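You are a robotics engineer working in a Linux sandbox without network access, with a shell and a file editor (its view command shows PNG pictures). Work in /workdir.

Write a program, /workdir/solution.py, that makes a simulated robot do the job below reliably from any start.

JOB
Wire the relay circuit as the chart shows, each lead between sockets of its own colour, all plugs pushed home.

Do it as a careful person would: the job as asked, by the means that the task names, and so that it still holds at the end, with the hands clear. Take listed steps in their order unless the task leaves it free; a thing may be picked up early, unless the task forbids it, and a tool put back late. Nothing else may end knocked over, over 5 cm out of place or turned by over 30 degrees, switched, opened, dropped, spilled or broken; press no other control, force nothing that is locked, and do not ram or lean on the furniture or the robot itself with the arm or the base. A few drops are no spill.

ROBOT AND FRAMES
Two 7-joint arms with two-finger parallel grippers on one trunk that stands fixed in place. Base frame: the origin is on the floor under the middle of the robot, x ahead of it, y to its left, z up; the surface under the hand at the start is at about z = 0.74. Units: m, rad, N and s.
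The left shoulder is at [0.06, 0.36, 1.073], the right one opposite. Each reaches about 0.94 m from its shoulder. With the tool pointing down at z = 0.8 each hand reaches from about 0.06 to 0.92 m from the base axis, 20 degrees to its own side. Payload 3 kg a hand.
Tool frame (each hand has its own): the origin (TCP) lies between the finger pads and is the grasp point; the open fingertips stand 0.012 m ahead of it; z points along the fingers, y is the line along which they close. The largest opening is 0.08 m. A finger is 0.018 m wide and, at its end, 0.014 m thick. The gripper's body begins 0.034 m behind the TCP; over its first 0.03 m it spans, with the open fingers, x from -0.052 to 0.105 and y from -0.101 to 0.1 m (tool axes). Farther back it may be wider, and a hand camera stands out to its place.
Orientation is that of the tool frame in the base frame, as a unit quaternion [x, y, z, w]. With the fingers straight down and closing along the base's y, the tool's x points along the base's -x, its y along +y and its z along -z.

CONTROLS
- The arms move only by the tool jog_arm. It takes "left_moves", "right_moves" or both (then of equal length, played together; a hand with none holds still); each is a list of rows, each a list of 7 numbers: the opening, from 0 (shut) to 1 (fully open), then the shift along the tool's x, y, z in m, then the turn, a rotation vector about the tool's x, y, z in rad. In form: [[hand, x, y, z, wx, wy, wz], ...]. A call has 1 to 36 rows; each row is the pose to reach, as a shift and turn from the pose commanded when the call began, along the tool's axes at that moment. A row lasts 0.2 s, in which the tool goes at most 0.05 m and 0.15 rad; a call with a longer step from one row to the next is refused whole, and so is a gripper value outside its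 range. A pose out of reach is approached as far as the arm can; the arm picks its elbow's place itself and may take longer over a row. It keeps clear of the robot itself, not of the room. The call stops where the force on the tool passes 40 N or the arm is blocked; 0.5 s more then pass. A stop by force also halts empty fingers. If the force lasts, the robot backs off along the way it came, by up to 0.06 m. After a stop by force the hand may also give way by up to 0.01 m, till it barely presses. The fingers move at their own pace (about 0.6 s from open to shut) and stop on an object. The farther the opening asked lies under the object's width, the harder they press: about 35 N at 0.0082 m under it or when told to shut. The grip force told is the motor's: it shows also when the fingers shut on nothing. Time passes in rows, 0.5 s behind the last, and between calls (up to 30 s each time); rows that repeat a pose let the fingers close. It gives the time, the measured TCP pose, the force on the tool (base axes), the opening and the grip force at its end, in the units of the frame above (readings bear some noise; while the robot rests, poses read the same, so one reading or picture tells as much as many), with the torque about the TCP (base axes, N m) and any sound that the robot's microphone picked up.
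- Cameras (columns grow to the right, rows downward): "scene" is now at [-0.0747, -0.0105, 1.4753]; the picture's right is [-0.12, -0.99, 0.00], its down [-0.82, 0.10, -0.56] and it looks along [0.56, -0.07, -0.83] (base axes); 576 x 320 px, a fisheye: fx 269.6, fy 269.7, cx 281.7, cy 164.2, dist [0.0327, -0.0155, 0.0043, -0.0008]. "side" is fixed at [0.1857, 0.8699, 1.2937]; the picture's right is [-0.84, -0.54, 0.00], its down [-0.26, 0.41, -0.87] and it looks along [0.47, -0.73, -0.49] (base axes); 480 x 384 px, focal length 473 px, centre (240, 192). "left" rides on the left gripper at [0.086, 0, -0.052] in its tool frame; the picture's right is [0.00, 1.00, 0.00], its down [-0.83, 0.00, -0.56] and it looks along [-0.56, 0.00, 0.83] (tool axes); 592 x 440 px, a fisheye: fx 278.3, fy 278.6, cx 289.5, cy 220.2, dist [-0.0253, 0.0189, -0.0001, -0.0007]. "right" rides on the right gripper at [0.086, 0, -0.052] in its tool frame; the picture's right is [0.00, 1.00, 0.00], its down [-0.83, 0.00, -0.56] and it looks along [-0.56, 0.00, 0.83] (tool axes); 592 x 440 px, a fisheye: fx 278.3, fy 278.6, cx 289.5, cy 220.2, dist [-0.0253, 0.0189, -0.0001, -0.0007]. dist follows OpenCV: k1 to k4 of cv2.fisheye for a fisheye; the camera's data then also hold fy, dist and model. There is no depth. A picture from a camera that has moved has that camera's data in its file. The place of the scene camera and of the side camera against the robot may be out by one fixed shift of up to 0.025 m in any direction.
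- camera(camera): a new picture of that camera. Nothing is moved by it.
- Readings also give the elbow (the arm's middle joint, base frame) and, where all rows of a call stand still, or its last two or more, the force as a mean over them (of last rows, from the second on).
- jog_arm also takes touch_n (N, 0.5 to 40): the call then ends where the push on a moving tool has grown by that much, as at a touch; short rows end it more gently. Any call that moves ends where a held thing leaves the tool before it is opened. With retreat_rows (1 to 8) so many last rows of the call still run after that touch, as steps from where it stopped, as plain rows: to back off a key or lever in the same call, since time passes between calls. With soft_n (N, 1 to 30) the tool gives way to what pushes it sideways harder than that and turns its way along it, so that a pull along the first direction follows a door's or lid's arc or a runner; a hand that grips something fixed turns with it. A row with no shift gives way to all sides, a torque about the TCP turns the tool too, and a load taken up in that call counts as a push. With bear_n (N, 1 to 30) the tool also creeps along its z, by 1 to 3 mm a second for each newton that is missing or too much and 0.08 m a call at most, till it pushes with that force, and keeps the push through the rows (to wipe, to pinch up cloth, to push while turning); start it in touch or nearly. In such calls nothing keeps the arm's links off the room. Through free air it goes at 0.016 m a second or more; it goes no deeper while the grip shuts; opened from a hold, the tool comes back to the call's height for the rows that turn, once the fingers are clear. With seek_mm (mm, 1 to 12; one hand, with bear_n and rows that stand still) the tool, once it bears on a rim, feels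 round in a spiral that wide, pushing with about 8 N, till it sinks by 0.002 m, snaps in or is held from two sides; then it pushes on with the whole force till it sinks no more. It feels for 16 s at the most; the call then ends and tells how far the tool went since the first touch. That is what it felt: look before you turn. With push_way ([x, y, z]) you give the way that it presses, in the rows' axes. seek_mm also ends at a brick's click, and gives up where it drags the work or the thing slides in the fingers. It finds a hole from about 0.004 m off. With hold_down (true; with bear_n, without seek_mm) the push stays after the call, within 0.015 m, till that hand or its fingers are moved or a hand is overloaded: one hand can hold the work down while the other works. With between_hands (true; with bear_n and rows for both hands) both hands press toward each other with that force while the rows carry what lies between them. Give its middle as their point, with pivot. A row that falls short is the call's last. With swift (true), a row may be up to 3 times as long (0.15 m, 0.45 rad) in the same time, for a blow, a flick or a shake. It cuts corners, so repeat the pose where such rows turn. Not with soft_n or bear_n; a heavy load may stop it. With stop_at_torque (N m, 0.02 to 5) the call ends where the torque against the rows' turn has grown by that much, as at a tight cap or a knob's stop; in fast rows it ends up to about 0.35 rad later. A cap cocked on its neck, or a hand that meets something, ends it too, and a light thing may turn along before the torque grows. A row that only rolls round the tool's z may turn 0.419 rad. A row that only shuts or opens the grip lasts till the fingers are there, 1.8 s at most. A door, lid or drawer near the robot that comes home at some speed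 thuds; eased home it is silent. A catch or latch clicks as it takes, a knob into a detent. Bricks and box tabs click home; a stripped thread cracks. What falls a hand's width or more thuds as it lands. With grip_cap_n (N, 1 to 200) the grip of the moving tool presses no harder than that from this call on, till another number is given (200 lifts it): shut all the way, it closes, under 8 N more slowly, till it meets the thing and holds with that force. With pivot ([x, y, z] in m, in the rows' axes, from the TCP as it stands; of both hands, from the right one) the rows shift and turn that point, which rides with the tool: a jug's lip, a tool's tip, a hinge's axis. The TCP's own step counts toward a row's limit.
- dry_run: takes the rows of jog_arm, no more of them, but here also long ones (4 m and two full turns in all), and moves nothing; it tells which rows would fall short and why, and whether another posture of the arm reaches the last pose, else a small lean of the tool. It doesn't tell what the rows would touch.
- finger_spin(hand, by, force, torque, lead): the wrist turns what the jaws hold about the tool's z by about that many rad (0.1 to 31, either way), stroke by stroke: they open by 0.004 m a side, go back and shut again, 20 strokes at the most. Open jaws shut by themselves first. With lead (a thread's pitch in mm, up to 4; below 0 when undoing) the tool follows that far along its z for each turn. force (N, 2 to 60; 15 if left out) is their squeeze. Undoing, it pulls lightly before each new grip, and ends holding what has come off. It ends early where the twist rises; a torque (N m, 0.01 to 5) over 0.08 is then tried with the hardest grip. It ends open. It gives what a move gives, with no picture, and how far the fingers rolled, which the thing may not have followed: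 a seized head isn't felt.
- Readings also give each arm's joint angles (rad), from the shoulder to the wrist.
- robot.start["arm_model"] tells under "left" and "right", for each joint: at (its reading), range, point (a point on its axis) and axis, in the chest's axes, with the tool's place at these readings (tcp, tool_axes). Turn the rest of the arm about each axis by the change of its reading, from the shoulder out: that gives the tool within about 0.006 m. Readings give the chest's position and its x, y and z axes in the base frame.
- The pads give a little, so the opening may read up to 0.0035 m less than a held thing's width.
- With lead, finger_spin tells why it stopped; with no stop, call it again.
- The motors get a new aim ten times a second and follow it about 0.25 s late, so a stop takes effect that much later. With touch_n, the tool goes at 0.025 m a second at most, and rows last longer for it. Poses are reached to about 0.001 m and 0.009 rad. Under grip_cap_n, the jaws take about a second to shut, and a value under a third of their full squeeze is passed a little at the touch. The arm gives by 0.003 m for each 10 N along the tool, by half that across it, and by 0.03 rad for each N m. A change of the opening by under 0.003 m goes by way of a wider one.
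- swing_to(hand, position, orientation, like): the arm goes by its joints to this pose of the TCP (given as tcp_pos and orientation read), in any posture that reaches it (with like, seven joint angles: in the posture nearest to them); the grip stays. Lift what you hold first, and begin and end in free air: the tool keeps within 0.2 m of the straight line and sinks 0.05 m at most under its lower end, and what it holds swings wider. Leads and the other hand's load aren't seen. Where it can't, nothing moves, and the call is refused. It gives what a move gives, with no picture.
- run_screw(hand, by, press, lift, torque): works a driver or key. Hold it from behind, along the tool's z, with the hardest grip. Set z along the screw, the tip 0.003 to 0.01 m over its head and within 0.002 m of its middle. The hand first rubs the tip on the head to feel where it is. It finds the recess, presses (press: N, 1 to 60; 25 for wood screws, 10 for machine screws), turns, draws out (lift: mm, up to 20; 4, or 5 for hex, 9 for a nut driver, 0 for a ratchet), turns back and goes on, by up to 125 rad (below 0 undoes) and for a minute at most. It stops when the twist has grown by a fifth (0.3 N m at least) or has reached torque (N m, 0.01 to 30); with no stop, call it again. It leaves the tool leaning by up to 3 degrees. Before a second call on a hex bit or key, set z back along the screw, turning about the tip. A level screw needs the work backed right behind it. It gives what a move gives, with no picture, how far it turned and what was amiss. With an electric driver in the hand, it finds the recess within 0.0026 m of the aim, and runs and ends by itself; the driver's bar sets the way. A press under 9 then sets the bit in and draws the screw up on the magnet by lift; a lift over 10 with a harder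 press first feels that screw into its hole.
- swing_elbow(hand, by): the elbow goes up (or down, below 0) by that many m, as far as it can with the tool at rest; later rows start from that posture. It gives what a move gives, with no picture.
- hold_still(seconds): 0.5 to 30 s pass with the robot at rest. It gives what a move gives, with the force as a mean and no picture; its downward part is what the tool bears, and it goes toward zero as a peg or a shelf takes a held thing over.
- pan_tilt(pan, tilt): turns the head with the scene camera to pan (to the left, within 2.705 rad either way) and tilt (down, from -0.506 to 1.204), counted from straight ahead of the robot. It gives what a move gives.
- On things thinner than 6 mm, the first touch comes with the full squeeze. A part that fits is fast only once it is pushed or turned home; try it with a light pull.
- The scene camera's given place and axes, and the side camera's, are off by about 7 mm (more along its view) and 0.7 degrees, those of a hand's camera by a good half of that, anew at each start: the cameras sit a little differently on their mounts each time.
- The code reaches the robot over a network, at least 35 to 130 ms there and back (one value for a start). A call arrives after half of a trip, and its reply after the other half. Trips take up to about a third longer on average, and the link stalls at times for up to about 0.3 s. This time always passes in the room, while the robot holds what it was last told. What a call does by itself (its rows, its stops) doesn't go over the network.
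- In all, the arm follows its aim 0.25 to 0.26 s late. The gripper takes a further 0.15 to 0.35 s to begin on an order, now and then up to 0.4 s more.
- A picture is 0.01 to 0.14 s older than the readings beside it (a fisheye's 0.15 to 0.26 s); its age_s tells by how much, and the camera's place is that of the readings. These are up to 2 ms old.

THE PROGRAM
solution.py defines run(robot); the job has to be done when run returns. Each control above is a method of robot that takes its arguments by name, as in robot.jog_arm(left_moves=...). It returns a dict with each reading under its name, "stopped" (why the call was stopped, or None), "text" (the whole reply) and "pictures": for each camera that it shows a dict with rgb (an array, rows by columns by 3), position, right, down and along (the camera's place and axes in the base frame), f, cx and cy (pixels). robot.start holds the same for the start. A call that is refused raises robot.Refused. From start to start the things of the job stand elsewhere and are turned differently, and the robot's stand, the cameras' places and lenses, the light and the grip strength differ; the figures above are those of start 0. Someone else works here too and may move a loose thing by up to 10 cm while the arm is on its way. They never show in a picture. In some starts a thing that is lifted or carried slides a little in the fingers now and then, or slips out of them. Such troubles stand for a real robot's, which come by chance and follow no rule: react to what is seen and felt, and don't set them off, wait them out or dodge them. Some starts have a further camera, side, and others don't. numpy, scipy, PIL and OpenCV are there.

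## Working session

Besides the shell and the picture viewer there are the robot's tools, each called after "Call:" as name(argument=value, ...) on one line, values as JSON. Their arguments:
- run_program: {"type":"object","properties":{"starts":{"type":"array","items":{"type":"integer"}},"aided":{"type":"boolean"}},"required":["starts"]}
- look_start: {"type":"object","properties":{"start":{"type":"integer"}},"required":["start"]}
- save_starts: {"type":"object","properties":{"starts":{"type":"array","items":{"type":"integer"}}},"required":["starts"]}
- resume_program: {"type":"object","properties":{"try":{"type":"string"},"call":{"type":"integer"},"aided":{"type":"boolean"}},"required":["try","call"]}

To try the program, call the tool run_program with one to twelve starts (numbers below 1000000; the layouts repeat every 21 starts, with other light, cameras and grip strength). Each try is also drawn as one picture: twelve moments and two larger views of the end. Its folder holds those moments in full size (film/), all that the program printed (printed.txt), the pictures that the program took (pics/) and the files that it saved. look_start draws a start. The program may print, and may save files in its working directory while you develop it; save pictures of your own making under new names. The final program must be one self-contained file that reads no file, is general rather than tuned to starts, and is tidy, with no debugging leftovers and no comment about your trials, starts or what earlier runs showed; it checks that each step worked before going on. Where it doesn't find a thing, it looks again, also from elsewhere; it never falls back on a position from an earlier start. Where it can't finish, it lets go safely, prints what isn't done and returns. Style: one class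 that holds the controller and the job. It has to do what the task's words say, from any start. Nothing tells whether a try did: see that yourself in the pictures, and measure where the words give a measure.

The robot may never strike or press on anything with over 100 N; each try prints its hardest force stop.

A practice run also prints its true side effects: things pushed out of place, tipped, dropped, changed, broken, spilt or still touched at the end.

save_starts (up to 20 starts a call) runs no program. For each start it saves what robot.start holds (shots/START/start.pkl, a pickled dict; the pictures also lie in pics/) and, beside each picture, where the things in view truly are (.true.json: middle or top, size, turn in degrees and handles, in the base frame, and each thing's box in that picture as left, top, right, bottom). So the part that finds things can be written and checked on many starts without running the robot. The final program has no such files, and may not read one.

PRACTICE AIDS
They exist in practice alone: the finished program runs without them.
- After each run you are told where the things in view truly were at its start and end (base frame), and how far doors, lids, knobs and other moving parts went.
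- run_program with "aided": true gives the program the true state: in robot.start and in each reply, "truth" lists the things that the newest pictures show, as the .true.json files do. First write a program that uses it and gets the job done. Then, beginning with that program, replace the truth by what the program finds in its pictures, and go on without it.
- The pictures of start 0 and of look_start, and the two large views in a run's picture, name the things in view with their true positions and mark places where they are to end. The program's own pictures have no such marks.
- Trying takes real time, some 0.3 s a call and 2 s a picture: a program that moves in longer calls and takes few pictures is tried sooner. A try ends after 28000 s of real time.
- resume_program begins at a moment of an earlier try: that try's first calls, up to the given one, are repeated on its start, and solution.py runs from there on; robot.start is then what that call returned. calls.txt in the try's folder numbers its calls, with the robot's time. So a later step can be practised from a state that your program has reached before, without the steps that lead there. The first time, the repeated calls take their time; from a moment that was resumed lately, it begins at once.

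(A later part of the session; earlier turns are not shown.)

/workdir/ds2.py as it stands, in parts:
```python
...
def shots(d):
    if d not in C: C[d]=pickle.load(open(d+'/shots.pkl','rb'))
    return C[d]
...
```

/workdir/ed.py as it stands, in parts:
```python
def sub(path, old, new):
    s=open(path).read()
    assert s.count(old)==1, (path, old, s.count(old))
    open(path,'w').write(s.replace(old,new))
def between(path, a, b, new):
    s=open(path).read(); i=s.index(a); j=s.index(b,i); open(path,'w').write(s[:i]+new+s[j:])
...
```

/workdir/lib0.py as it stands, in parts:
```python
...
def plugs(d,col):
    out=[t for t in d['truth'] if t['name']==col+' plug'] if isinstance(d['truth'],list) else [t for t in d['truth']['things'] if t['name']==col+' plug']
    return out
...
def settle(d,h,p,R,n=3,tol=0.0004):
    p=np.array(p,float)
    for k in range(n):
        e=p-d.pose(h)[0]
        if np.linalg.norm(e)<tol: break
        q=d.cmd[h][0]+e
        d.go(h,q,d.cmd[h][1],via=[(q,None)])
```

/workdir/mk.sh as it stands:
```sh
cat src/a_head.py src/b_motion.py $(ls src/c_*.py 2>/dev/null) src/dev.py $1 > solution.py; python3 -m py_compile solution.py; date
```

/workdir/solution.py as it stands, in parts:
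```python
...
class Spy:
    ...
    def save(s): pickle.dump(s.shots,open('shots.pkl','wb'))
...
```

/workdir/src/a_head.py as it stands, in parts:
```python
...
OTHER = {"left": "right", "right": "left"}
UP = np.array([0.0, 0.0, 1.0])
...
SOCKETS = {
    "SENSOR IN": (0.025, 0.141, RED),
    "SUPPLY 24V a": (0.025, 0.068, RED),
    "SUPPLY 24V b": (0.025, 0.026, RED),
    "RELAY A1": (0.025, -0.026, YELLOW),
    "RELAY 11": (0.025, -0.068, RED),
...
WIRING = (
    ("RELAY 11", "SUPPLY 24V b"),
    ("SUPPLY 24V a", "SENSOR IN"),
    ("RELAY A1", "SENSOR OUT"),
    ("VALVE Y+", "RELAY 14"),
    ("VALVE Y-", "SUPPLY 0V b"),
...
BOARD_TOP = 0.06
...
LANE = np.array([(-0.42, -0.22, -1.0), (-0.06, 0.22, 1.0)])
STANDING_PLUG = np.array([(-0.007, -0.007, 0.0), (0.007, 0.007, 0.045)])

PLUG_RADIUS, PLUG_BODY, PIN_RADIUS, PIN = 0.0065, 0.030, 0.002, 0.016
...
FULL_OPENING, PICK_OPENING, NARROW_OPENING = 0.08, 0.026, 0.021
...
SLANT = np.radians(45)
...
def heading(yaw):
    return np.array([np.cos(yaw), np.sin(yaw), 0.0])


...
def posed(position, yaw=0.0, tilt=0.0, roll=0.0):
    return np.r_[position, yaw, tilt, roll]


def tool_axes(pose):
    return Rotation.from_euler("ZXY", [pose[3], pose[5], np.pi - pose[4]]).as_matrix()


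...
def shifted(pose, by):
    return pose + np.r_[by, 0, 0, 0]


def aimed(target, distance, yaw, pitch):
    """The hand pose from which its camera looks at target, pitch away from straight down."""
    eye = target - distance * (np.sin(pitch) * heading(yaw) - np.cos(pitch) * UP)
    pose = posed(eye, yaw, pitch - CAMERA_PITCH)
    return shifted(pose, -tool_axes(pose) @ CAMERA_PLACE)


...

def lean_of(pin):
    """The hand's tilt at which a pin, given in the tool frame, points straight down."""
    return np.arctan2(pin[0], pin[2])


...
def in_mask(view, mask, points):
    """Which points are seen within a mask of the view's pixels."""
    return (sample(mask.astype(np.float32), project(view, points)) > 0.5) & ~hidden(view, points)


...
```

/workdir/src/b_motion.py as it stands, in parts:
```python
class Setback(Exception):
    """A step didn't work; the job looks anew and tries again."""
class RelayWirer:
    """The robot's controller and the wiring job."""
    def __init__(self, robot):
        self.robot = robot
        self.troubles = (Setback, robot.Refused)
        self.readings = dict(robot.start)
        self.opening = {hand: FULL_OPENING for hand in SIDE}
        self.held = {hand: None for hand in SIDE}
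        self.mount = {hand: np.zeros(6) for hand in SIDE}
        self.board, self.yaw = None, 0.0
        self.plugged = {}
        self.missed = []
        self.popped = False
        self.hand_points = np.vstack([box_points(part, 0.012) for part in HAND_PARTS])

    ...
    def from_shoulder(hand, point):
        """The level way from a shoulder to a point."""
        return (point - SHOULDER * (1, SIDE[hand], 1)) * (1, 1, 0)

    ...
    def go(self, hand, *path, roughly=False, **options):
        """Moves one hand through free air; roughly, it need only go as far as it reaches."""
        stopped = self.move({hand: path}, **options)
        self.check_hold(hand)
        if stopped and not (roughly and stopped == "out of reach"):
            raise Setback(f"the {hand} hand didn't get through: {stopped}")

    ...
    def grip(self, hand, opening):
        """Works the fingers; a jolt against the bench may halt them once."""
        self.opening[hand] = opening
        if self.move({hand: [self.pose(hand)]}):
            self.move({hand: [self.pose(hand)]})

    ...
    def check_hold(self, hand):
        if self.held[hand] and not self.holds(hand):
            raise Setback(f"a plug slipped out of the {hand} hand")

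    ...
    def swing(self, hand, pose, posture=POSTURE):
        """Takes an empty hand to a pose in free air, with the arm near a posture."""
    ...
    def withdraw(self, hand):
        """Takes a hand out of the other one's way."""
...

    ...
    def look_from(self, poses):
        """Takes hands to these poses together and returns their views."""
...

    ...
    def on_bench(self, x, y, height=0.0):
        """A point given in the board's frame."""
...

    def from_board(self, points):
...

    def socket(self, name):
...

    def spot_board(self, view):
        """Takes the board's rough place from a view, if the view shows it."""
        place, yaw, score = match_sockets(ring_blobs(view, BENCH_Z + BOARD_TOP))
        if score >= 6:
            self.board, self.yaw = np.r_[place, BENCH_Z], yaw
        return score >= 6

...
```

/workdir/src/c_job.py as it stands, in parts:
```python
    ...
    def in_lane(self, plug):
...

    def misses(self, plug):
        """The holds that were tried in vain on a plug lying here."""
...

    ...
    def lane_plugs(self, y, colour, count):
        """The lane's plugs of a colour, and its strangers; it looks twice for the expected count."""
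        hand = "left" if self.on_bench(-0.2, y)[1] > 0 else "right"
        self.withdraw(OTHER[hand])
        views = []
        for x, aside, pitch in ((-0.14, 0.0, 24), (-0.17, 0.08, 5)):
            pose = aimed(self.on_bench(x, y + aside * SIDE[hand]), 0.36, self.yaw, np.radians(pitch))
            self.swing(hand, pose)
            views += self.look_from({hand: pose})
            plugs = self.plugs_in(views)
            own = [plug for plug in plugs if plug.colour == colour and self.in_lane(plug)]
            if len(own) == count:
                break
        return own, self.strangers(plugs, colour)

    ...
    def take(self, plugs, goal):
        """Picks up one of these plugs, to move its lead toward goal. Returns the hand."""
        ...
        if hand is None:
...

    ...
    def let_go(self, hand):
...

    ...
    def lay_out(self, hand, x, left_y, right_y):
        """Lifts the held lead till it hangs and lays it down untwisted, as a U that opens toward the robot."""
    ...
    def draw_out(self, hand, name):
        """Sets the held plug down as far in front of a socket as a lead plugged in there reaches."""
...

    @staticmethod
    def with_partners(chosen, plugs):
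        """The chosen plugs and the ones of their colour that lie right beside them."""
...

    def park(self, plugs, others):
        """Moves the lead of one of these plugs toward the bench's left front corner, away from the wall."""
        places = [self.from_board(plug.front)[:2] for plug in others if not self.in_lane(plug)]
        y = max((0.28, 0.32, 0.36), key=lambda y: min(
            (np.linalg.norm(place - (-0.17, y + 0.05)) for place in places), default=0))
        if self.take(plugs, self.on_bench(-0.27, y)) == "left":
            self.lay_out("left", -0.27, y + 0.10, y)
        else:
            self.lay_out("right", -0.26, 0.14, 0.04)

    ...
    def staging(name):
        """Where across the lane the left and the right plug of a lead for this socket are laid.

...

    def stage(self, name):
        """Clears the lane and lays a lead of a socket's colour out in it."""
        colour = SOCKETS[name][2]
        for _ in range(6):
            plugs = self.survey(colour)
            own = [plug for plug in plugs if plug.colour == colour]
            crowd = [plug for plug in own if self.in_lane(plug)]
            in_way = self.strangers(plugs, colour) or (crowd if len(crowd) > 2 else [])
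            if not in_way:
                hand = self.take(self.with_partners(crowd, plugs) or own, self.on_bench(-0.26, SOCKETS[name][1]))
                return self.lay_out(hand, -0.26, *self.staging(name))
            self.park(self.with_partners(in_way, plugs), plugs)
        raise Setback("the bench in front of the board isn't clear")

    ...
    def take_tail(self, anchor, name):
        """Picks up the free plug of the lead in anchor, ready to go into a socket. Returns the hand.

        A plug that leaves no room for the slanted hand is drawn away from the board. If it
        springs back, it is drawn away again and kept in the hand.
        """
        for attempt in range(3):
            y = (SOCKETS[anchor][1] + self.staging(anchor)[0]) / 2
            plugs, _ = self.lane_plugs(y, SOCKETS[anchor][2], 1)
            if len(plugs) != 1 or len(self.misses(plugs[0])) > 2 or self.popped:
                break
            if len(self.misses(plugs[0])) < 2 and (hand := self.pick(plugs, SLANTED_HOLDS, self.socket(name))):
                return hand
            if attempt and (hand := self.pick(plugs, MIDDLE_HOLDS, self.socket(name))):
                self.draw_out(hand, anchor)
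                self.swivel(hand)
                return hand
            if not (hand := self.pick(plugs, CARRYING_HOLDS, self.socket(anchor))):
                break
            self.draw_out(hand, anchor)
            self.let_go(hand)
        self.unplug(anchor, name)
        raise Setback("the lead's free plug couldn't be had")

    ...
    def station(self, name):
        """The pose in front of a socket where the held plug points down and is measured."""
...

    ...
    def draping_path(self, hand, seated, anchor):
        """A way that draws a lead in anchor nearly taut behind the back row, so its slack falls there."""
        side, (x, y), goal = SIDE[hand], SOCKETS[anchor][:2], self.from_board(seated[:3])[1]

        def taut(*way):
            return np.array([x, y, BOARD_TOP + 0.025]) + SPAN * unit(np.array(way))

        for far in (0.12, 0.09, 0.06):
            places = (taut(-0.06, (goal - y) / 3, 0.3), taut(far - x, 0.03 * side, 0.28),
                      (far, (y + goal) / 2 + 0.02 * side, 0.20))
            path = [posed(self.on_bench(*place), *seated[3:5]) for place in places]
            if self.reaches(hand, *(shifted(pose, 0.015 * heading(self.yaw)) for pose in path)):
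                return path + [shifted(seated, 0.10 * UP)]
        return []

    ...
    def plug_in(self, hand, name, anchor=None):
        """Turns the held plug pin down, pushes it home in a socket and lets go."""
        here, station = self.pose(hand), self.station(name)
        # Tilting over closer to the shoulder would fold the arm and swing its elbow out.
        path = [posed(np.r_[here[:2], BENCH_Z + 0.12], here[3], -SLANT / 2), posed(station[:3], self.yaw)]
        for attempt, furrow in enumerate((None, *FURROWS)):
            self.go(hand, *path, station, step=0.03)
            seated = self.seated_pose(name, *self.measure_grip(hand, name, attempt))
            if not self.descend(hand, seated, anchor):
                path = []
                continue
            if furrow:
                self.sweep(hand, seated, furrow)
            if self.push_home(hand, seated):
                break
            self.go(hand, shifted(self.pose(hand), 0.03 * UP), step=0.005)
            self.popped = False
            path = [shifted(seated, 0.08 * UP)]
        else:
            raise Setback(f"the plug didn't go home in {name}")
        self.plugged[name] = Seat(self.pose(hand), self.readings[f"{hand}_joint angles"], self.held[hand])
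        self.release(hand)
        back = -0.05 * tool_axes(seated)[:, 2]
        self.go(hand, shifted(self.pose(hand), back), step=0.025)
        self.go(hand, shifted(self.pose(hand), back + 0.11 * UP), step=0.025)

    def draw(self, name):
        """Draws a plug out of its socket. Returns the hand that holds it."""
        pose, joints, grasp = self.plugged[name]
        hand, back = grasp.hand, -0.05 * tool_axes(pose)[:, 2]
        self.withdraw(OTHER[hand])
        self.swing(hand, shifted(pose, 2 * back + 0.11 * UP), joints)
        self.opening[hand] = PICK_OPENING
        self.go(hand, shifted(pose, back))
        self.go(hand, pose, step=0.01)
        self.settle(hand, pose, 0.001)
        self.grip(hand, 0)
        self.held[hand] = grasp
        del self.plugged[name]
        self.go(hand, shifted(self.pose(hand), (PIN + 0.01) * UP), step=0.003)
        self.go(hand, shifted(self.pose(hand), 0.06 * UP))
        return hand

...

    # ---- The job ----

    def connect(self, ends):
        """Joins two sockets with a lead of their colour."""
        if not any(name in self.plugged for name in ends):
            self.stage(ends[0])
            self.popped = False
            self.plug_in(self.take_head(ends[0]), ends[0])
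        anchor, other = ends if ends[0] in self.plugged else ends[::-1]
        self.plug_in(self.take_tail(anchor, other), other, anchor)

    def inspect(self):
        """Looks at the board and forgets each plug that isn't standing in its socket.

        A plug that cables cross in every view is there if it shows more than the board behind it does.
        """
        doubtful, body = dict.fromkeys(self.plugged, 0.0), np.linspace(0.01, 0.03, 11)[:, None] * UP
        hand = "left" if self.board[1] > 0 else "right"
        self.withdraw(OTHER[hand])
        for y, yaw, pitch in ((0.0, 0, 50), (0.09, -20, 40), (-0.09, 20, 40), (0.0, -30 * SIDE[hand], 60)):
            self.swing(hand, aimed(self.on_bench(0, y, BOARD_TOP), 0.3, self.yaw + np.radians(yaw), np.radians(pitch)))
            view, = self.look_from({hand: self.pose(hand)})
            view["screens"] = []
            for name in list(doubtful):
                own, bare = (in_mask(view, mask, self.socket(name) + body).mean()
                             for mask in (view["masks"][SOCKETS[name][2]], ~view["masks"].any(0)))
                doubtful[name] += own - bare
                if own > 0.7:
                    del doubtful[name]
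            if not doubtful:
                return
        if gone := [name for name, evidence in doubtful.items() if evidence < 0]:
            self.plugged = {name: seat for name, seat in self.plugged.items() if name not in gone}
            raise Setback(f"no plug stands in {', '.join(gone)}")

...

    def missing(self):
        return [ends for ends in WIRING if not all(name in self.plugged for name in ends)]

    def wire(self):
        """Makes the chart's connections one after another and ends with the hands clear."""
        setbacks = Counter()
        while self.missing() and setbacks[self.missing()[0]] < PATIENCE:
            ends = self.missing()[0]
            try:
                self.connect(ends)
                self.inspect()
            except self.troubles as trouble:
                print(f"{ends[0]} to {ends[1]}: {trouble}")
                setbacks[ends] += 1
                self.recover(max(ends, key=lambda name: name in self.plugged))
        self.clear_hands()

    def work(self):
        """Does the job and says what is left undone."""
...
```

```bash
cd /workdir; mkdir -p old/v7b; cp src/*.py old/v7b/; cat ed.py; cat > /tmp/e.py <<'E'
from ed import *
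sub(B,"""        self.missed = []
""","""        self.missed = []
        self.balks = Counter()
""")
between(C,"    def park(self, plugs, others):","    @staticmethod\n    def staging",'''    def park(self, hand, y):
        """Lays the held lead toward the bench's left front corner, away from the wall."""
        if hand == "left":
            self.lay_out(hand, -0.27, y + 0.10, y)
        else:
            self.lay_out(hand, -0.26, 0.14, 0.04)

    def parking(self, plugs):
        """The parking place that is farthest from these plugs."""
        places = [self.from_board(plug.front)[:2] for plug in plugs if not self.in_lane(plug)]
        return max(PARKING, key=lambda y: min((np.linalg.norm(at - (-0.17, y + 0.05)) for at in places), default=0))

''')
sub(C,"""            self.park(self.with_partners(in_way, plugs), plugs)
""","""            y = self.parking(plugs)
            self.park(self.take(self.with_partners(in_way, plugs), self.on_bench(-0.27, y)), y)
""")
sub(A,"STANDING_PLUG =","PARKING = (0.28, 0.32, 0.36)  # places beside the lane for leads that are in the way\nSTANDING_PLUG =")
sub(C,"""            if len(plugs) != 1 or len(self.misses(plugs[0])) > 2 or self.popped:
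                break
            if len(self.misses(plugs[0])) < 2 and (hand""","""            misses = sum(plug.colour == SOCKETS[anchor][2] for plug, _ in self.missed)
            if len(plugs) != 1 or misses > 2 or self.popped:
                break
            if misses < 2 and (hand""")
sub(C,"        self.unplug(anchor, name)\n","        self.unplug(connection(anchor))\n")
sub(A,"def lean_of(pin):",'''def connection(name):
    return next(ends for ends in WIRING if name in ends)


def under_gripper(name, other):
    """Tells if a plug in one socket stands under the gripper while it works on the other."""
    (x, y, _), (other_x, other_y, _) = SOCKETS[name], SOCKETS[other]
    return x < other_x and abs(y - other_y) < 0.11


def lean_of(pin):''')
sub(C,"""        else:
            raise Setback(f"the plug didn't go home in {name}")
""","""        else:
            self.balks[name] += 1
            raise Setback(f"the plug didn't go home in {name}")
""")
between(C,"    def draw(self, name):","    # ---- The job ----",'''    def retreat(self, hand, name):
        """Brings a held plug back from over a socket, and the hand upright."""
        self.go(hand, posed(self.station(name)[:3] + 0.03 * UP, self.yaw), step=0.03, roughly=True)

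    # ---- Unplugging ----

    def draw(self, name):
        """Draws a plug out of its socket. Returns the hand that holds it."""
        pose, joints, grasp = self.plugged[name]
        hand, back = grasp.hand, -0.05 * tool_axes(pose)[:, 2]
        self.withdraw(OTHER[hand])
        self.swing(hand, shifted(pose, 2 * back + 0.11 * UP), joints)
        self.opening[hand] = PICK_OPENING
        self.go(hand, shifted(pose, back))
        self.go(hand, pose, step=0.01)
        self.settle(hand, pose, 0.001)
        self.grip(hand, 0)
        self.held[hand] = grasp
        self.check_hold(hand)
        del self.plugged[name]
        self.go(hand, shifted(self.pose(hand), (PIN + 0.01) * UP), step=0.003)
        self.go(hand, shifted(self.pose(hand), 0.06 * UP))
        self.retreat(hand, name)
        return hand

    def take_off(self, ends):
        """Takes a lead off the board, after the later ones that are in the way. Returns the hand that holds it."""
        for later in WIRING[:WIRING.index(ends):-1]:
            seated = [name for name in later if name in self.plugged]
            if len(seated) == 1 or any(under_gripper(*pair) for pair in itertools.product(seated, ends)):
                self.park(self.take_off(later), PARKING[WIRING.index(later) % len(PARKING)])
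        anchor, *others = [name for name in ends if name in self.plugged]
        for name in others:
            hand = self.draw(name)
            self.draw_out(hand, anchor)
            self.let_go(hand)
        return self.draw(anchor)

    def unplug(self, ends):
        """Takes a lead off and lays it out the other way up, so that its slack falls differently next time."""
        self.lay_out(self.take_off(ends), -0.26, *self.staging(ends[0])[::-1])

    def uncover(self, name):
        """Takes off the lead whose cable lies on a socket; if none does, the one that is bound for it."""
        view, = self.view_board([(*SOCKETS[name][:2], 0, 20)])
        rim = self.socket(name) + 0.012 * np.array([heading(yaw) for yaw in np.linspace(0, 2 * np.pi, 60)])
        suspects = [other for other in self.plugged if in_mask(view, view["masks"][SOCKETS[other][2]], rim).sum() > 2]
        suspects = suspects or [other for other in connection(name) if other in self.plugged]
        if suspects:
            self.unplug(connection(min(suspects, key=lambda other: np.linalg.norm(self.socket(other) - rim[0]))))
        del self.balks[name]

''')
between(C,"    def inspect(self):","            view[\"screens\"] = []",'''    def inspect(self):
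        """Looks at the board and forgets each plug that isn't standing in its socket.

        A plug that cables cross in every view is there if it shows more than the board behind it does.
        """
        doubtful, body = dict.fromkeys(self.plugged, 0.0), np.linspace(0.01, 0.03, 11)[:, None] * UP
        inward = -30 if self.board[1] > 0 else 30
        for view in self.view_board([(0, 0, 0, 50), (0, 0.09, -20, 40), (0, -0.09, 20, 40), (0, 0, inward, 60)]):
''')
sub(B,"    def spot_board(self, view):",'''    def view_board(self, aims):
        """Yields a view for each aim: a place on the board, and the camera's yaw and pitch in degrees."""
        hand = "left" if self.board[1] > 0 else "right"
        self.withdraw(OTHER[hand])
        for x, y, yaw, pitch in aims:
            self.swing(hand, aimed(self.on_bench(x, y, BOARD_TOP), 0.3, self.yaw + np.radians(yaw), np.radians(pitch)))
            yield from self.look_from({hand: self.pose(hand)})

    def spot_board(self, view):''')
sub(C,"""                    self.withdraw(OTHER[hand])
                    self.draw_out(hand, name)
""","""                    self.withdraw(OTHER[hand])
                    if self.pose(hand)[4] > SLANT / 2:
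                        self.retreat(hand, name)
                    self.draw_out(hand, name)
""")
sub(C,"""                self.connect(ends)
                self.inspect()
""","""                if covered := [name for name in ends if self.balks[name] > 1]:
                    self.uncover(covered[0])
                else:
                    self.connect(ends)
                self.inspect()
""")
E
PYTHONPATH=. python3 /tmp/e.py; diff old/v7b/c_job.py src/c_job.py | head -220
```

```text
def sub(path, old, new):
    s=open(path).read()
    assert s.count(old)==1, (path, old, s.count(old))
    open(path,'w').write(s.replace(old,new))
def between(path, a, b, new):
    s=open(path).read(); i=s.index(a); j=s.index(b,i); open(path,'w').write(s[:i]+new+s[j:])
A,B,C='src/a_head.py','src/b_motion.py','src/c_job.py'
252,258c252,255
<     def park(self, plugs, others):
<         """Moves the lead of one of these plugs toward the bench's left front corner, away from the wall."""
<         places = [self.from_board(plug.front)[:2] for plug in others if not self.in_lane(plug)]
<         y = max((0.28, 0.32, 0.36), key=lambda y: min(
<             (np.linalg.norm(place - (-0.17, y + 0.05)) for place in places), default=0))
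<         if self.take(plugs, self.on_bench(-0.27, y)) == "left":
<             self.lay_out("left", -0.27, y + 0.10, y)
---
>     def park(self, hand, y):
>         """Lays the held lead toward the bench's left front corner, away from the wall."""
>         if hand == "left":
>             self.lay_out(hand, -0.27, y + 0.10, y)
260c257,262
<             self.lay_out("right", -0.26, 0.14, 0.04)
---
>             self.lay_out(hand, -0.26, 0.14, 0.04)
> 
>     def parking(self, plugs):
>         """The parking place that is farthest from these plugs."""
>         places = [self.from_board(plug.front)[:2] for plug in plugs if not self.in_lane(plug)]
>         return max(PARKING, key=lambda y: min((np.linalg.norm(at - (-0.17, y + 0.05)) for at in places), default=0))
282c284,285
<             self.park(self.with_partners(in_way, plugs), plugs)
---
>             y = self.parking(plugs)
>             self.park(self.take(self.with_partners(in_way, plugs), self.on_bench(-0.27, y)), y)
304c307,308
<             if len(plugs) != 1 or len(self.misses(plugs[0])) > 2 or self.popped:
---
>             misses = sum(plug.colour == SOCKETS[anchor][2] for plug, _ in self.missed)
>             if len(plugs) != 1 or misses > 2 or self.popped:
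306c310
<             if len(self.misses(plugs[0])) < 2 and (hand := self.pick(plugs, SLANTED_HOLDS, self.socket(name))):
---
>             if misses < 2 and (hand := self.pick(plugs, SLANTED_HOLDS, self.socket(name))):
316c320
<         self.unplug(anchor, name)
---
>         self.unplug(connection(anchor))
427a432
>             self.balks[name] += 1
434a440,445
>     def retreat(self, hand, name):
>         """Brings a held plug back from over a socket, and the hand upright."""
>         self.go(hand, posed(self.station(name)[:3] + 0.03 * UP, self.yaw), step=0.03, roughly=True)
> 
>     # ---- Unplugging ----
> 
446a458
>         self.check_hold(hand)
449a462
>         self.retreat(hand, name)
452,455c465,473
<     def unplug(self, anchor, other):
<         """Takes a lead off the board and lays it out the other way up, so that its slack falls the other way."""
<         if other in self.plugged:
<             hand = self.draw(other)
---
>     def take_off(self, ends):
>         """Takes a lead off the board, after the later ones that are in the way. Returns the hand that holds it."""
>         for later in WIRING[:WIRING.index(ends):-1]:
>             seated = [name for name in later if name in self.plugged]
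>             if len(seated) == 1 or any(under_gripper(*pair) for pair in itertools.product(seated, ends)):
>                 self.park(self.take_off(later), PARKING[WIRING.index(later) % len(PARKING)])
>         anchor, *others = [name for name in ends if name in self.plugged]
>         for name in others:
>             hand = self.draw(name)
458,459c476,490
<             self.popped = False
<         self.lay_out(self.draw(anchor), -0.26, *self.staging(anchor)[::-1])
---
>         return self.draw(anchor)
> 
>     def unplug(self, ends):
>         """Takes a lead off and lays it out the other way up, so that its slack falls differently next time."""
>         self.lay_out(self.take_off(ends), -0.26, *self.staging(ends[0])[::-1])
> 
>     def uncover(self, name):
>         """Takes off the lead whose cable lies on a socket; if none does, the one that is bound for it."""
>         view, = self.view_board([(*SOCKETS[name][:2], 0, 20)])
>         rim = self.socket(name) + 0.012 * np.array([heading(yaw) for yaw in np.linspace(0, 2 * np.pi, 60)])
>         suspects = [other for other in self.plugged if in_mask(view, view["masks"][SOCKETS[other][2]], rim).sum() > 2]
>         suspects = suspects or [other for other in connection(name) if other in self.plugged]
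>         if suspects:
>             self.unplug(connection(min(suspects, key=lambda other: np.linalg.norm(self.socket(other) - rim[0]))))
>         del self.balks[name]
478,482c509,510
<         hand = "left" if self.board[1] > 0 else "right"
<         self.withdraw(OTHER[hand])
<         for y, yaw, pitch in ((0.0, 0, 50), (0.09, -20, 40), (-0.09, 20, 40), (0.0, -30 * SIDE[hand], 60)):
<             self.swing(hand, aimed(self.on_bench(0, y, BOARD_TOP), 0.3, self.yaw + np.radians(yaw), np.radians(pitch)))
<             view, = self.look_from({hand: self.pose(hand)})
---
>         inward = -30 if self.board[1] > 0 else 30
>         for view in self.view_board([(0, 0, 0, 50), (0, 0.09, -20, 40), (0, -0.09, 20, 40), (0, 0, inward, 60)]):
503a532,533
>                     if self.pose(hand)[4] > SLANT / 2:
>                         self.retreat(hand, name)
524c554,557
<                 self.connect(ends)
---
>                 if covered := [name for name in ends if self.balks[name] > 1]:
>                     self.uncover(covered[0])
>                 else:
>                     self.connect(ends)
```

```bash
cd /workdir; cat > /tmp/e.py <<'E'
from ed import *
sub(C,"""        self.check_hold(hand)
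        del self.plugged[name]
""","""        del self.plugged[name]
""")
sub(C,"""            seated = [name for name in later if name in self.plugged]
            if len(seated) == 1 or any(under_gripper(*pair) for pair in itertools.product(seated, ends)):
                self.park(self.take_off(later), PARKING[WIRING.index(later) % len(PARKING)])
        anchor, *others = [name for name in ends if name in self.plugged]
""","""            if any(under_gripper(*pair) for pair in itertools.product(self.filled(later), ends)):
                self.park(self.take_off(later), PARKING[0])
        anchor, *others = self.filled(ends)
""")
between(C,"    def uncover(self, name):","    # ---- The job ----",'''    def uncover(self, name):
        """Takes off the lead that is bound for a socket, and the one whose cable is seen lying on it."""
        view, = self.view_board([(*SOCKETS[name][:2], 0, 20)])
        rim = self.socket(name) + 0.012 * np.array([heading(yaw) for yaw in np.linspace(0, 2 * np.pi, 60)])
        suspects = [other for other in self.plugged if in_mask(view, view["masks"][SOCKETS[other][2]], rim).sum() > 2]
        nearest = min(suspects, key=lambda other: np.linalg.norm(self.socket(other) - self.socket(name)), default=name)
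        own, covering = connection(name), connection(nearest)
        if own != covering and self.filled(own):
            self.park(self.take_off(own), PARKING[-1])
        if self.filled(covering):
            self.unplug(covering)
        del self.balks[name]

''')
sub(C,"""        if not any(name in self.plugged for name in ends):
""","""        if not self.filled(ends):
""")
sub(C,"""    def missing(self):
        return [ends for ends in WIRING if not all(name in self.plugged for name in ends)]
""","""    def filled(self, ends):
        return [name for name in ends if name in self.plugged]

    def missing(self):
        return [ends for ends in WIRING if len(self.filled(ends)) < 2]
""")
sub(C,"""            path = [posed(self.on_bench(*place), *seated[3:5]) for place in places]
""","""            path = [posed(self.on_bench(*place), *seated[3:5]) for place in places]
            elbow_room = np.linalg.norm(self.from_shoulder(hand, path[0][:3])) - 0.48
            path[0][4] = min(seated[4], 2.5 * elbow_room)
""")
E
PYTHONPATH=. python3 /tmp/e.py
cat > e14.py <<'E'
def run(robot):
    import builtins
    log=open('log.txt','w'); real=builtins.print
    def both(*a,**k):
        real(*a,**k,file=log); log.flush()
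        if a and not str(a[0]).startswith(('   ','FIT','DEPTH','CONN','DRAPE','BEND')): real(*[str(x)[:700] for x in a])
    globals()['print']=both
    pick=int(round(robot.start['left_tcp_pos'][0]*1e4))%3
    todo=[('RELAY A1','RELAY 14','RELAY 14')[pick]] if FORCE else []
    class W(RelayWirer):
        def fit_held(s,*a):
            r=RelayWirer.fit_held(s,*a); print('FIT',r[0],np.degrees(lean_of(r[1])),r[2]); return r
        def push_home(s,hand,seated):
            r=RelayWirer.push_home(s,hand,seated); print('DEPTH',(s.pose(hand)-seated)[:3],s.readings.get('heard'),s.goal); return r
        def inspect(s):
            RelayWirer.inspect(s); print('CONNECTED',len(s.plugged))
        def lay_out(s,hand,*a):
            print('BEND',s.held[hand].plug.bend); return RelayWirer.lay_out(s,hand,*a)
        def take_off(s,ends):
            print('TAKE OFF',ends[0]); return RelayWirer.take_off(s,ends)
        def plug_in(s,hand,name,anchor=None):
            s.goal=name; return RelayWirer.plug_in(s,hand,name,anchor)
        def descend(s,hand,seated,anchor):
            r=RelayWirer.descend(s,hand,seated,anchor)
            if s.goal in todo:
                todo.clear(); s.balks[s.goal]=2; s.forced=True; raise Setback('forced at '+s.goal)
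            return r
        def view_board(s,aims):
            for v in RelayWirer.view_board(s,aims):
                if len(aims)==1:
                    rim=s.on_bench(*aims[0][:2],BOARD_TOP)+0.012*np.array([heading(a) for a in np.linspace(0,2*np.pi,60)])
                    print('RIM',[int(in_mask(v,m,rim).sum()) for m in v['masks']]); robot.shots[-1]['tag']='uncover'
                    if getattr(s,'forced',0): v['masks'][0][:]=True; v['masks'][1:]=False
                else:
                    robot.shots[-1]['tag']='inspect'; s.forced=False
                yield v
    robot=Spy(robot); w=W(robot); robot.w=w
    try:
        w.work()
    except Exception:
        print(traceback.format_exc()[-600:])
    print('plugged',len(w.plugged),'real %.0f'%(time.time()-robot.t0))
    robot.save()
FORCE=1
E
sh mk.sh e14.py; python3 -m pyflakes solution.py 2>&1 | head; awk 'length>120' src/a_head.py src/b_motion.py src/c_job.py
```

```text
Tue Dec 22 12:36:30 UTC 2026
python3.13: No module named pyflakes
        grid = np.array(list(itertools.product(np.arange(-12, 13, 2.0), np.arange(-8, 9, 2.0), np.arange(-24, 25, 6.0))))
```

Call:
run_program(starts=[83,39,87,88,96,98,101,84])

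```text
start 83: the program ran to its end; ended at 2651 s after 1627 calls; force stops 1, the hardest at 40 N; side effects: none; picture: runs/025_start83/film.png
truly, at the start (base frame, m): red lead middle [0.644, 0.344, 0.743]; red plug middle [0.533, 0.363, 0.746], turned 70.0 degrees; red plug middle [0.52, 0.328, 0.746], turned 70.0 degrees; yellow lead middle [0.724, 0.297, 0.743]; yellow plug middle [0.603, 0.323, 0.746], turned 87.0 degrees; yellow plug middle [0.601, 0.285, 0.746], turned 87.0 degrees; blue lead middle [0.607, 0.234, 0.743]; blue plug middle [0.485, 0.203, 0.746], turned 121.0 degrees; blue plug middle [0.504, 0.171, 0.746], turned 121.0 degrees; red lead middle [0.564, -0.231, 0.743]; red plug middle [0.489, -0.13, 0.746], turned 65.0 degrees; red plug middle [0.474, -0.164, 0.746], turned 65.0 degrees; yellow lead middle [0.59, -0.397, 0.743]; yellow plug middle [0.494, -0.318, 0.746], turned 60.0 degrees; yellow plug middle [0.475, -0.351, 0.746], turned 60.0 degrees; blue lead middle [0.795, -0.516, 0.743]
truly, at the end (base frame, m): red lead middle [0.724, 0.115, 0.82]; red plug middle [0.671, 0.111, 0.812], turned 98.0 degrees; red plug middle [0.671, 0.038, 0.812], turned 108.0 degrees; yellow lead middle [0.667, 0.022, 0.836]; yellow plug middle [0.621, 0.111, 0.812], turned -73.0 degrees; yellow plug middle [0.671, -0.056, 0.812], turned 97.0 degrees; blue lead middle [0.629, -0.061, 0.873]; blue plug middle [0.621, 0.038, 0.812], turned -79.0 degrees; blue plug middle [0.621, -0.056, 0.812], turned 81.0 degrees; red lead middle [0.718, -0.037, 0.83]; red plug middle [0.671, -0.098, 0.812], turned 74.0 degrees; red plug middle [0.671, -0.004, 0.812], turned 30.0 degrees; yellow lead middle [0.652, -0.07, 0.837];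 yellow plug middle [0.671, -0.171, 0.813], turned -10.0 degrees; yellow plug middle [0.621, -0.098, 0.812], turned -154.0 degrees; blue lead middle [0.682, -0.1, 0.845]
RELAY A1 to SENSOR OUT: the plug didn't go home in RELAY A1
RELAY A1 to SENSOR OUT: a plug can't be gripped where it was seen
RELAY A1 to SENSOR OUT: the plug didn't go home in RELAY A1
RIM [9, 0, 0]
TAKE OFF RELAY 11
VALVE Y+ to RELAY 14: a plug slipped out of the right hand
VALVE Y+ to RELAY 14: forced at RELAY 14
VALVE Y+ to RELAY 14: the right hand didn't get through: stopped in row 2 (right hand): the arm was blocked; the commanded pose is now the measured one
RIM [0, 0, 0]
TAKE OFF VALVE Y+
TAKE OFF RELAY 11
RELAY 11 to SUPPLY 24V b: a plug slipped out of the right hand
RELAY 11 to SUPPLY 24V b: the plug sits badly in the fingers
RELAY 11 to SUPPLY 24V b: the plug sits badly in the fingers
RELAY 11 to SUPPLY 24V b: the plug sits badly in the fingers
TAKE OFF RELAY 11
RELAY 11 to SUPPLY 24V b: the lead's free plug couldn't be had
RELAY 11 to SUPPLY 24V b: the plug sits badly in the fingers
All six leads are plugged in.
plugged 12 real 4304

start 39: the program ran to its end; ended at 1519 s after 967 calls; force stops 1, the hardest at 40 N; side effects: none; picture: runs/025_start39/film.png
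truly, at the start (base frame, m): red lead middle [0.629, 0.489, 0.743]; red plug middle [0.512, 0.448, 0.746], turned 118.0 degrees; red plug middle [0.53, 0.414, 0.746], turned 118.0 degrees; yellow lead middle [0.635, 0.254, 0.743]; yellow plug middle [0.517, 0.29, 0.746], turned 82.0 degrees; yellow plug middle [0.511, 0.253, 0.746], turned 82.0 degrees; blue lead middle [0.637, 0.148, 0.796]; blue plug middle [0.541, 0.161, 0.746], turned 89.0 degrees; blue plug middle [0.54, 0.123, 0.746], turned 89.0 degrees; red lead middle [0.615, -0.185, 0.743]; red plug middle [0.543, -0.082, 0.746], turned 55.0 degrees; red plug middle [0.521, -0.113, 0.746], turned 55.0 degrees; yellow lead middle [0.639, -0.228, 0.744]; yellow plug middle [0.519, -0.189, 0.746], turned 95.0 degrees; yellow plug middle [0.523, -0.227, 0.746], turned 95.0 degrees; blue lead middle [0.833, -0.441, 0.743]
truly, at the end (base frame, m): red lead middle [0.769, 0.161, 0.821]; red plug middle [0.721, 0.162, 0.812], turned 2.0 degrees; red plug middle [0.721, 0.088, 0.813], turned 95.0 degrees; yellow lead middle [0.753, 0.074, 0.851]; yellow plug middle [0.721, -0.006, 0.812], turned 100.0 degrees; yellow plug middle [0.671, 0.161, 0.812], turned -114.0 degrees; blue lead middle [0.739, -0.037, 0.854]; blue plug middle [0.671, 0.046, 0.812], turned 28.0 degrees; blue plug middle [0.671, -0.121, 0.812], turned 80.0 degrees; red lead middle [0.693, -0.037, 0.831]; red plug middle [0.721, 0.046, 0.812], turned 125.0 degrees; red plug middle [0.721, -0.048, 0.813], turned -95.0 degrees; yellow lead middle [0.756, -0.049, 0.831]; yellow plug middle [0.671, -0.048, 0.812], turned 70.0 degrees; yellow plug middle [0.721, -0.121, 0.812], turned 179.0 degrees; blue lead middle [0.698, 0.045, 0.848]
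SUPPLY 24V a to SENSOR IN: the plug sits badly in the fingers
RELAY A1 to SENSOR OUT: the lead doesn't lie alone in front of the board
RELAY A1 to SENSOR OUT: forced at RELAY A1
RIM [0, 0, 0]
TAKE OFF RELAY 11
RELAY A1 to SENSOR OUT: the left hand didn't get through: out of reach
All six leads are plugged in.
plugged 12 real 2491

start 87: the program ran to its end; ended at 1367 s after 862 calls; force stops 0; side effects: none; picture: runs/025_start87/film.png
truly, at the start (base frame, m): red lead middle [0.688, 0.408, 0.743]; red plug middle [0.575, 0.458, 0.746], turned 75.0 degrees; red plug middle [0.565, 0.421, 0.746], turned 75.0 degrees; yellow lead middle [0.641, 0.26, 0.743]; yellow plug middle [0.532, 0.311, 0.746], turned 73.0 degrees; yellow plug middle [0.516, 0.277, 0.746], turned 74.0 degrees; blue lead middle [0.607, 0.203, 0.746]; blue plug middle [0.547, 0.181, 0.746], turned 55.0 degrees; blue plug middle [0.525, 0.15, 0.746], turned 55.0 degrees; red lead middle [0.607, -0.159, 0.743]; red plug middle [0.541, -0.09, 0.746], turned 117.0 degrees; red plug middle [0.558, -0.124, 0.746], turned 117.0 degrees; yellow lead middle [0.752, -0.244, 0.743]; yellow plug middle [0.628, -0.249, 0.746], turned 101.0 degrees; yellow plug middle [0.636, -0.286, 0.746], turned 101.0 degrees; blue lead middle [0.795, -0.427, 0.743]
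truly, at the end (base frame, m): red lead middle [0.783, 0.128, 0.814]; red plug middle [0.721, 0.161, 0.812], turned 106.0 degrees; red plug middle [0.721, 0.088, 0.812], turned 98.0 degrees; yellow lead middle [0.752, 0.082, 0.835]; yellow plug middle [0.671, 0.161, 0.812], turned -126.0 degrees; yellow plug middle [0.721, -0.006, 0.812], turned 97.0 degrees; blue lead middle [0.709, -0.009, 0.851]; blue plug middle [0.671, 0.046, 0.812], turned 96.0 degrees; blue plug middle [0.671, -0.121, 0.812], turned 104.0 degrees; red lead middle [0.709, 0.005, 0.832]; red plug middle [0.721, 0.046, 0.812], turned -109.0 degrees; red plug middle [0.721, -0.048, 0.812], turned -7.0 degrees; yellow lead middle [0.746, -0.059, 0.839]; yellow plug middle [0.671, -0.048, 0.812], turned -74.0 degrees; yellow plug middle [0.721, -0.121, 0.812], turned 147.0 degrees; blue lead middle [0.738, 0.039, 0.853]
VALVE Y+ to RELAY 14: forced at RELAY 14
RIM [9, 0, 0]
TAKE OFF VALVE Y+
TAKE OFF RELAY 11
RELAY 11 to SUPPLY 24V b: a plug can't be gripped where it was seen
VALVE Y+ to RELAY 14: the fingers met something above the bench
All six leads are plugged in.
plugged 12 real 2311

start 88: the program ran to its end; ended at 1370 s after 874 calls; force stops 0; side effects: none; picture: runs/025_start88/film.png
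truly, at the start (base frame, m): red lead middle [0.606, 0.332, 0.743]; red plug middle [0.483, 0.35, 0.746], turned 90.0 degrees; red plug middle [0.483, 0.312, 0.746], turned 90.0 degrees; yellow lead middle [0.608, 0.212, 0.743]; yellow plug middle [0.486, 0.235, 0.746], turned 88.0 degrees; yellow plug middle [0.485, 0.197, 0.746], turned 88.0 degrees; blue lead middle [0.56, 0.175, 0.75]; blue plug middle [0.446, 0.13, 0.746], turned 121.0 degrees; blue plug middle [0.465, 0.098, 0.746], turned 121.0 degrees; red lead middle [0.611, -0.251, 0.743]; red plug middle [0.506, -0.185, 0.746], turned 90.0 degrees; red plug middle [0.506, -0.223, 0.746], turned 90.0 degrees; yellow lead middle [0.6, -0.347, 0.743]; yellow plug middle [0.477, -0.336, 0.746], turned 94.0 degrees; yellow plug middle [0.479, -0.374, 0.746], turned 94.0 degrees; blue lead middle [0.797, -0.374, 0.743]
truly, at the end (base frame, m): red lead middle [0.687, 0.091, 0.832]; red plug middle [0.671, 0.111, 0.812], turned -129.0 degrees; red plug middle [0.671, 0.038, 0.812], turned 91.0 degrees; yellow lead middle [0.649, -0.193, 0.837]; yellow plug middle [0.671, -0.171, 0.812], turned 81.0 degrees; yellow plug middle [0.621, -0.098, 0.812], turned 97.0 degrees; blue lead middle [0.643, -0.056, 0.872]; blue plug middle [0.621, 0.038, 0.812], turned -103.0 degrees; blue plug middle [0.621, -0.056, 0.812], turned 99.0 degrees; red lead middle [0.724, -0.039, 0.835]; red plug middle [0.671, -0.098, 0.812], turned 28.0 degrees; red plug middle [0.671, -0.004, 0.812], turned 8.0 degrees; yellow lead middle [0.71, 0.043, 0.841]; yellow plug middle [0.621, 0.111, 0.812], turned 71.0 degrees; yellow plug middle [0.671, -0.056, 0.812], turned 96.0 degrees; blue lead middle [0.687, -0.097, 0.857]
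RELAY A1 to SENSOR OUT: a plug slipped out of the right hand
VALVE Y+ to RELAY 14: forced at RELAY 14
RIM [0, 0, 0]
TAKE OFF VALVE Y+
TAKE OFF RELAY 11
VALVE Y+ to RELAY 14: the plug sits badly in the fingers
All six leads are plugged in.
plugged 12 real 2355

start 96: the program ran to its end; ended at 1675 s after 1041 calls; force stops 1, the hardest at 40 N; side effects: none; picture: runs/025_start96/film.png
truly, at the start (base frame, m): red lead middle [0.639, 0.512, 0.743]; red plug middle [0.512, 0.503, 0.746], turned 100.0 degrees; red plug middle [0.527, 0.475, 0.746], turned 98.0 degrees; yellow lead middle [0.593, 0.433, 0.743]; yellow plug middle [0.475, 0.399, 0.746], turned 115.0 degrees; yellow plug middle [0.489, 0.364, 0.746], turned 118.0 degrees; blue lead middle [0.685, 0.419, 0.743]; blue plug middle [0.575, 0.362, 0.746], turned 126.0 degrees; blue plug middle [0.598, 0.331, 0.746], turned 126.0 degrees; red lead middle [0.56, -0.121, 0.743]; red plug middle [0.488, -0.06, 0.746], turned 125.0 degrees; red plug middle [0.51, -0.091, 0.746], turned 125.0 degrees; yellow lead middle [0.625, -0.218, 0.743]; yellow plug middle [0.501, -0.224, 0.746], turned 102.0 degrees; yellow plug middle [0.509, -0.261, 0.746], turned 102.0 degrees; blue lead middle [0.728, -0.281, 0.743]
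truly, at the end (base frame, m): red lead middle [0.736, 0.173, 0.828]; red plug middle [0.671, 0.211, 0.812], turned -80.0 degrees; red plug middle [0.671, 0.138, 0.812], turned 97.0 degrees; yellow lead middle [0.7, -0.01, 0.871]; yellow plug middle [0.621, 0.002, 0.812], turned -124.0 degrees; yellow plug middle [0.671, -0.071, 0.813], turned 127.0 degrees; blue lead middle [0.607, 0.045, 0.845]; blue plug middle [0.621, 0.138, 0.812], turned -76.0 degrees; blue plug middle [0.621, 0.044, 0.812], turned 87.0 degrees; red lead middle [0.625, 0.072, 0.823]; red plug middle [0.671, 0.096, 0.812], turned -151.0 degrees; red plug middle [0.671, 0.002, 0.812], turned 75.0 degrees; yellow lead middle [0.709, 0.139, 0.85]; yellow plug middle [0.621, 0.211, 0.812], turned 95.0 degrees; yellow plug middle [0.671, 0.044, 0.812], turned 99.0 degrees; blue lead middle [0.688, 0.004, 0.863]
RELAY 11 to SUPPLY 24V b: the plug sits badly in the fingers
RELAY 11 to SUPPLY 24V b: the plug sits badly in the fingers
SUPPLY 24V a to SENSOR IN: the fingers met something above the bench
VALVE Y+ to RELAY 14: forced at RELAY 14
RIM [0, 0, 0]
TAKE OFF VALVE Y+
TAKE OFF RELAY 11
All six leads are plugged in.
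plugged 12 real 2778

start 98: the program ran to its end; ended at 1811 s after 1123 calls; force stops 0; side effects: none; picture: runs/025_start98/film.png
truly, at the start (base frame, m): red lead middle [0.761, 0.514, 0.743]; red plug middle [0.646, 0.469, 0.746], turned 120.0 degrees; red plug middle [0.665, 0.436, 0.746], turned 120.0 degrees; yellow lead middle [0.714, 0.265, 0.743]; yellow plug middle [0.59, 0.277, 0.746], turned 93.0 degrees; yellow plug middle [0.592, 0.239, 0.746], turned 93.0 degrees; blue lead middle [0.789, 0.244, 0.75]; blue plug middle [0.686, 0.301, 0.746], turned 58.0 degrees; blue plug middle [0.666, 0.269, 0.747], turned 58.0 degrees; red lead middle [0.662, -0.176, 0.743]; red plug middle [0.57, -0.092, 0.746], turned 81.0 degrees; red plug middle [0.564, -0.129, 0.746], turned 81.0 degrees; yellow lead middle [0.818, -0.316, 0.743]; yellow plug middle [0.697, -0.285, 0.746], turned 85.0 degrees; yellow plug middle [0.694, -0.323, 0.746], turned 85.0 degrees; blue lead middle [0.671, -0.394, 0.743]
truly, at the end (base frame, m): red lead middle [0.834, 0.132, 0.816]; red plug middle [0.771, 0.161, 0.812], turned 101.0 degrees; red plug middle [0.771, 0.088, 0.812], turned 100.0 degrees; yellow lead middle [0.804, 0.087, 0.838]; yellow plug middle [0.721, 0.161, 0.812], turned -77.0 degrees; yellow plug middle [0.771, -0.006, 0.812], turned 99.0 degrees; blue lead middle [0.784, 0.243, 0.749]; blue plug middle [0.685, 0.3, 0.747], turned 53.0 degrees; blue plug middle [0.661, 0.271, 0.747], turned 58.0 degrees; red lead middle [0.767, 0.026, 0.835]; red plug middle [0.771, 0.046, 0.812], turned 123.0 degrees; red plug middle [0.771, -0.048, 0.812], turned -9.0 degrees; yellow lead middle [0.449, -0.051, 0.76]; yellow plug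 middle [0.484, -0.156, 0.747], turned 105.0 degrees; yellow plug middle [0.472, 0.028, 0.747], turned -120.0 degrees; blue lead middle [0.671, -0.394, 0.743]
VALVE Y+ to RELAY 14: forced at RELAY 14
VALVE Y+ to RELAY 14: the left hand didn't get through: out of reach
VALVE Y+ to RELAY 14: the left hand didn't get through: out of reach
VALVE Y+ to RELAY 14: the left hand didn't get through: out of reach
VALVE Y+ to RELAY 14: the left hand didn't get through: out of reach
RIM [0, 10, 0]
TAKE OFF VALVE Y+
TAKE OFF RELAY 11
RELAY 11 to SUPPLY 24V b: the plug sits badly in the fingers
RELAY 11 to SUPPLY 24V b: the plug sits badly in the fingers
RELAY 11 to SUPPLY 24V b: a plug slipped out of the left hand
RELAY 11 to SUPPLY 24V b: the plug sits badly in the fingers
TAKE OFF RELAY 11
RELAY 11 to SUPPLY 24V b: the lead's free plug couldn't be had
RELAY 11 to SUPPLY 24V b: the plug sits badly in the fingers
TAKE OFF VALVE Y+
VALVE Y+ to RELAY 14: the lead's free plug couldn't be had
VALVE Y+ to RELAY 14: the lead doesn't lie alone in front of the board
VALVE Y+ to RELAY 14: the fingers met something above the bench
TAKE OFF VALVE Y+
VALVE Y+ to RELAY 14: the lead's free plug couldn't be had
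TAKE OFF VALVE Y+
VALVE Y+ to RELAY 14: the lead's free plug couldn't be had
Not done: VALVE Y+ to RELAY 14
Not done: VALVE Y- to SUPPLY 0V b
Not done: RELAY A2 to SUPPLY 0V a
plugged 6 real 2925

start 101: the program ran to its end; ended at 1259 s after 804 calls; force stops 0; side effects: none; picture: runs/025_start101/film.png
truly, at the start (base frame, m): red lead middle [0.796, 0.414, 0.743]; red plug middle [0.678, 0.375, 0.746], turned 117.0 degrees; red plug middle [0.696, 0.341, 0.746], turned 117.0 degrees; yellow lead middle [0.649, 0.281, 0.743]; yellow plug middle [0.525, 0.294, 0.746], turned 93.0 degrees; yellow plug middle [0.527, 0.256, 0.746], turned 93.0 degrees; blue lead middle [0.78, 0.177, 0.743]; blue plug middle [0.657, 0.191, 0.746], turned 91.0 degrees; blue plug middle [0.657, 0.153, 0.746], turned 91.0 degrees; red lead middle [0.637, -0.296, 0.743]; red plug middle [0.512, -0.31, 0.746], turned 123.0 degrees; red plug middle [0.532, -0.342, 0.746], turned 123.0 degrees; yellow lead middle [0.754, -0.328, 0.743]; yellow plug middle [0.643, -0.387, 0.746], turned 129.0 degrees; yellow plug middle [0.667, -0.417, 0.746], turned 129.0 degrees; blue lead middle [0.609, -0.439, 0.743]
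truly, at the end (base frame, m): red lead middle [0.687, 0.046, 0.828]; red plug middle [0.671, 0.061, 0.812], turned -125.0 degrees; red plug middle [0.671, -0.012, 0.812], turned 98.0 degrees; yellow lead middle [0.714, -0.152, 0.858]; yellow plug middle [0.621, -0.148, 0.812], turned 80.0 degrees; yellow plug middle [0.671, -0.221, 0.812], turned 132.0 degrees; blue lead middle [0.691, -0.062, 0.863]; blue plug middle [0.621, -0.012, 0.812], turned 10.0 degrees; blue plug middle [0.621, -0.106, 0.812], turned 93.0 degrees; red lead middle [0.708, -0.065, 0.845]; red plug middle [0.671, -0.148, 0.812], turned 38.0 degrees; red plug middle [0.671, -0.054, 0.812], turned -102.0 degrees; yellow lead middle [0.704, -0.023, 0.853]; yellow plug middle [0.621, 0.061, 0.812], turned -125.0 degrees; yellow plug middle [0.671, -0.106, 0.812], turned 100.0 degrees; blue lead middle [0.683, -0.149, 0.864]
RELAY A1 to SENSOR OUT: forced at RELAY A1
RIM [8, 0, 0]
TAKE OFF RELAY 11
RELAY 11 to SUPPLY 24V b: a plug slipped out of the right hand
All six leads are plugged in.
plugged 12 real 2113

start 84: the program ran to its end; ended at 1402 s after 887 calls; force stops 0; side effects: none; picture: runs/025_start84/film.png
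truly, at the start (base frame, m): red lead middle [0.698, 0.469, 0.743]; red plug middle [0.586, 0.516, 0.746], turned 81.0 degrees; red plug middle [0.571, 0.48, 0.746], turned 75.0 degrees; yellow lead middle [0.809, 0.432, 0.744]; yellow plug middle [0.694, 0.459, 0.747], turned 89.0 degrees; yellow plug middle [0.681, 0.427, 0.746], turned 85.0 degrees; blue lead middle [0.709, 0.325, 0.743]; blue plug middle [0.588, 0.353, 0.746], turned 86.0 degrees; blue plug middle [0.585, 0.316, 0.746], turned 86.0 degrees; red lead middle [0.609, -0.23, 0.743]; red plug middle [0.506, -0.162, 0.746], turned 65.0 degrees; red plug middle [0.49, -0.196, 0.746], turned 65.0 degrees; yellow lead middle [0.625, -0.326, 0.743]; yellow plug middle [0.52, -0.261, 0.746], turned 67.0 degrees; yellow plug middle [0.505, -0.296, 0.746], turned 67.0 degrees; blue lead middle [0.837, -0.405, 0.743]
truly, at the end (base frame, m): red lead middle [0.723, 0.093, 0.848]; red plug middle [0.671, 0.002, 0.812], turned 79.0 degrees; red plug middle [0.671, 0.096, 0.812], turned 147.0 degrees; yellow lead middle [0.65, -0.097, 0.837]; yellow plug middle [0.621, 0.002, 0.812], turned -84.0 degrees; yellow plug middle [0.671, -0.071, 0.812], turned -82.0 degrees; blue lead middle [0.687, 0.112, 0.851]; blue plug middle [0.621, 0.138, 0.812], turned 33.0 degrees; blue plug middle [0.621, 0.044, 0.812], turned 84.0 degrees; red lead middle [0.735, 0.168, 0.824]; red plug middle [0.671, 0.211, 0.812], turned -79.0 degrees; red plug middle [0.671, 0.138, 0.812], turned 99.0 degrees; yellow lead middle [0.71, 0.141, 0.842]; yellow plug middle [0.621, 0.211, 0.812], turned 99.0 degrees; yellow plug middle [0.671, 0.044, 0.812], turned 99.0 degrees; blue lead middle [0.687, 0.005, 0.864]
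VALVE Y+ to RELAY 14: forced at RELAY 14
RIM [0, 9, 0]
TAKE OFF VALVE Y+
TAKE OFF RELAY 11
RELAY 11 to SUPPLY 24V b: the plug sits badly in the fingers
All six leads are plugged in.
plugged 12 real 2255
```

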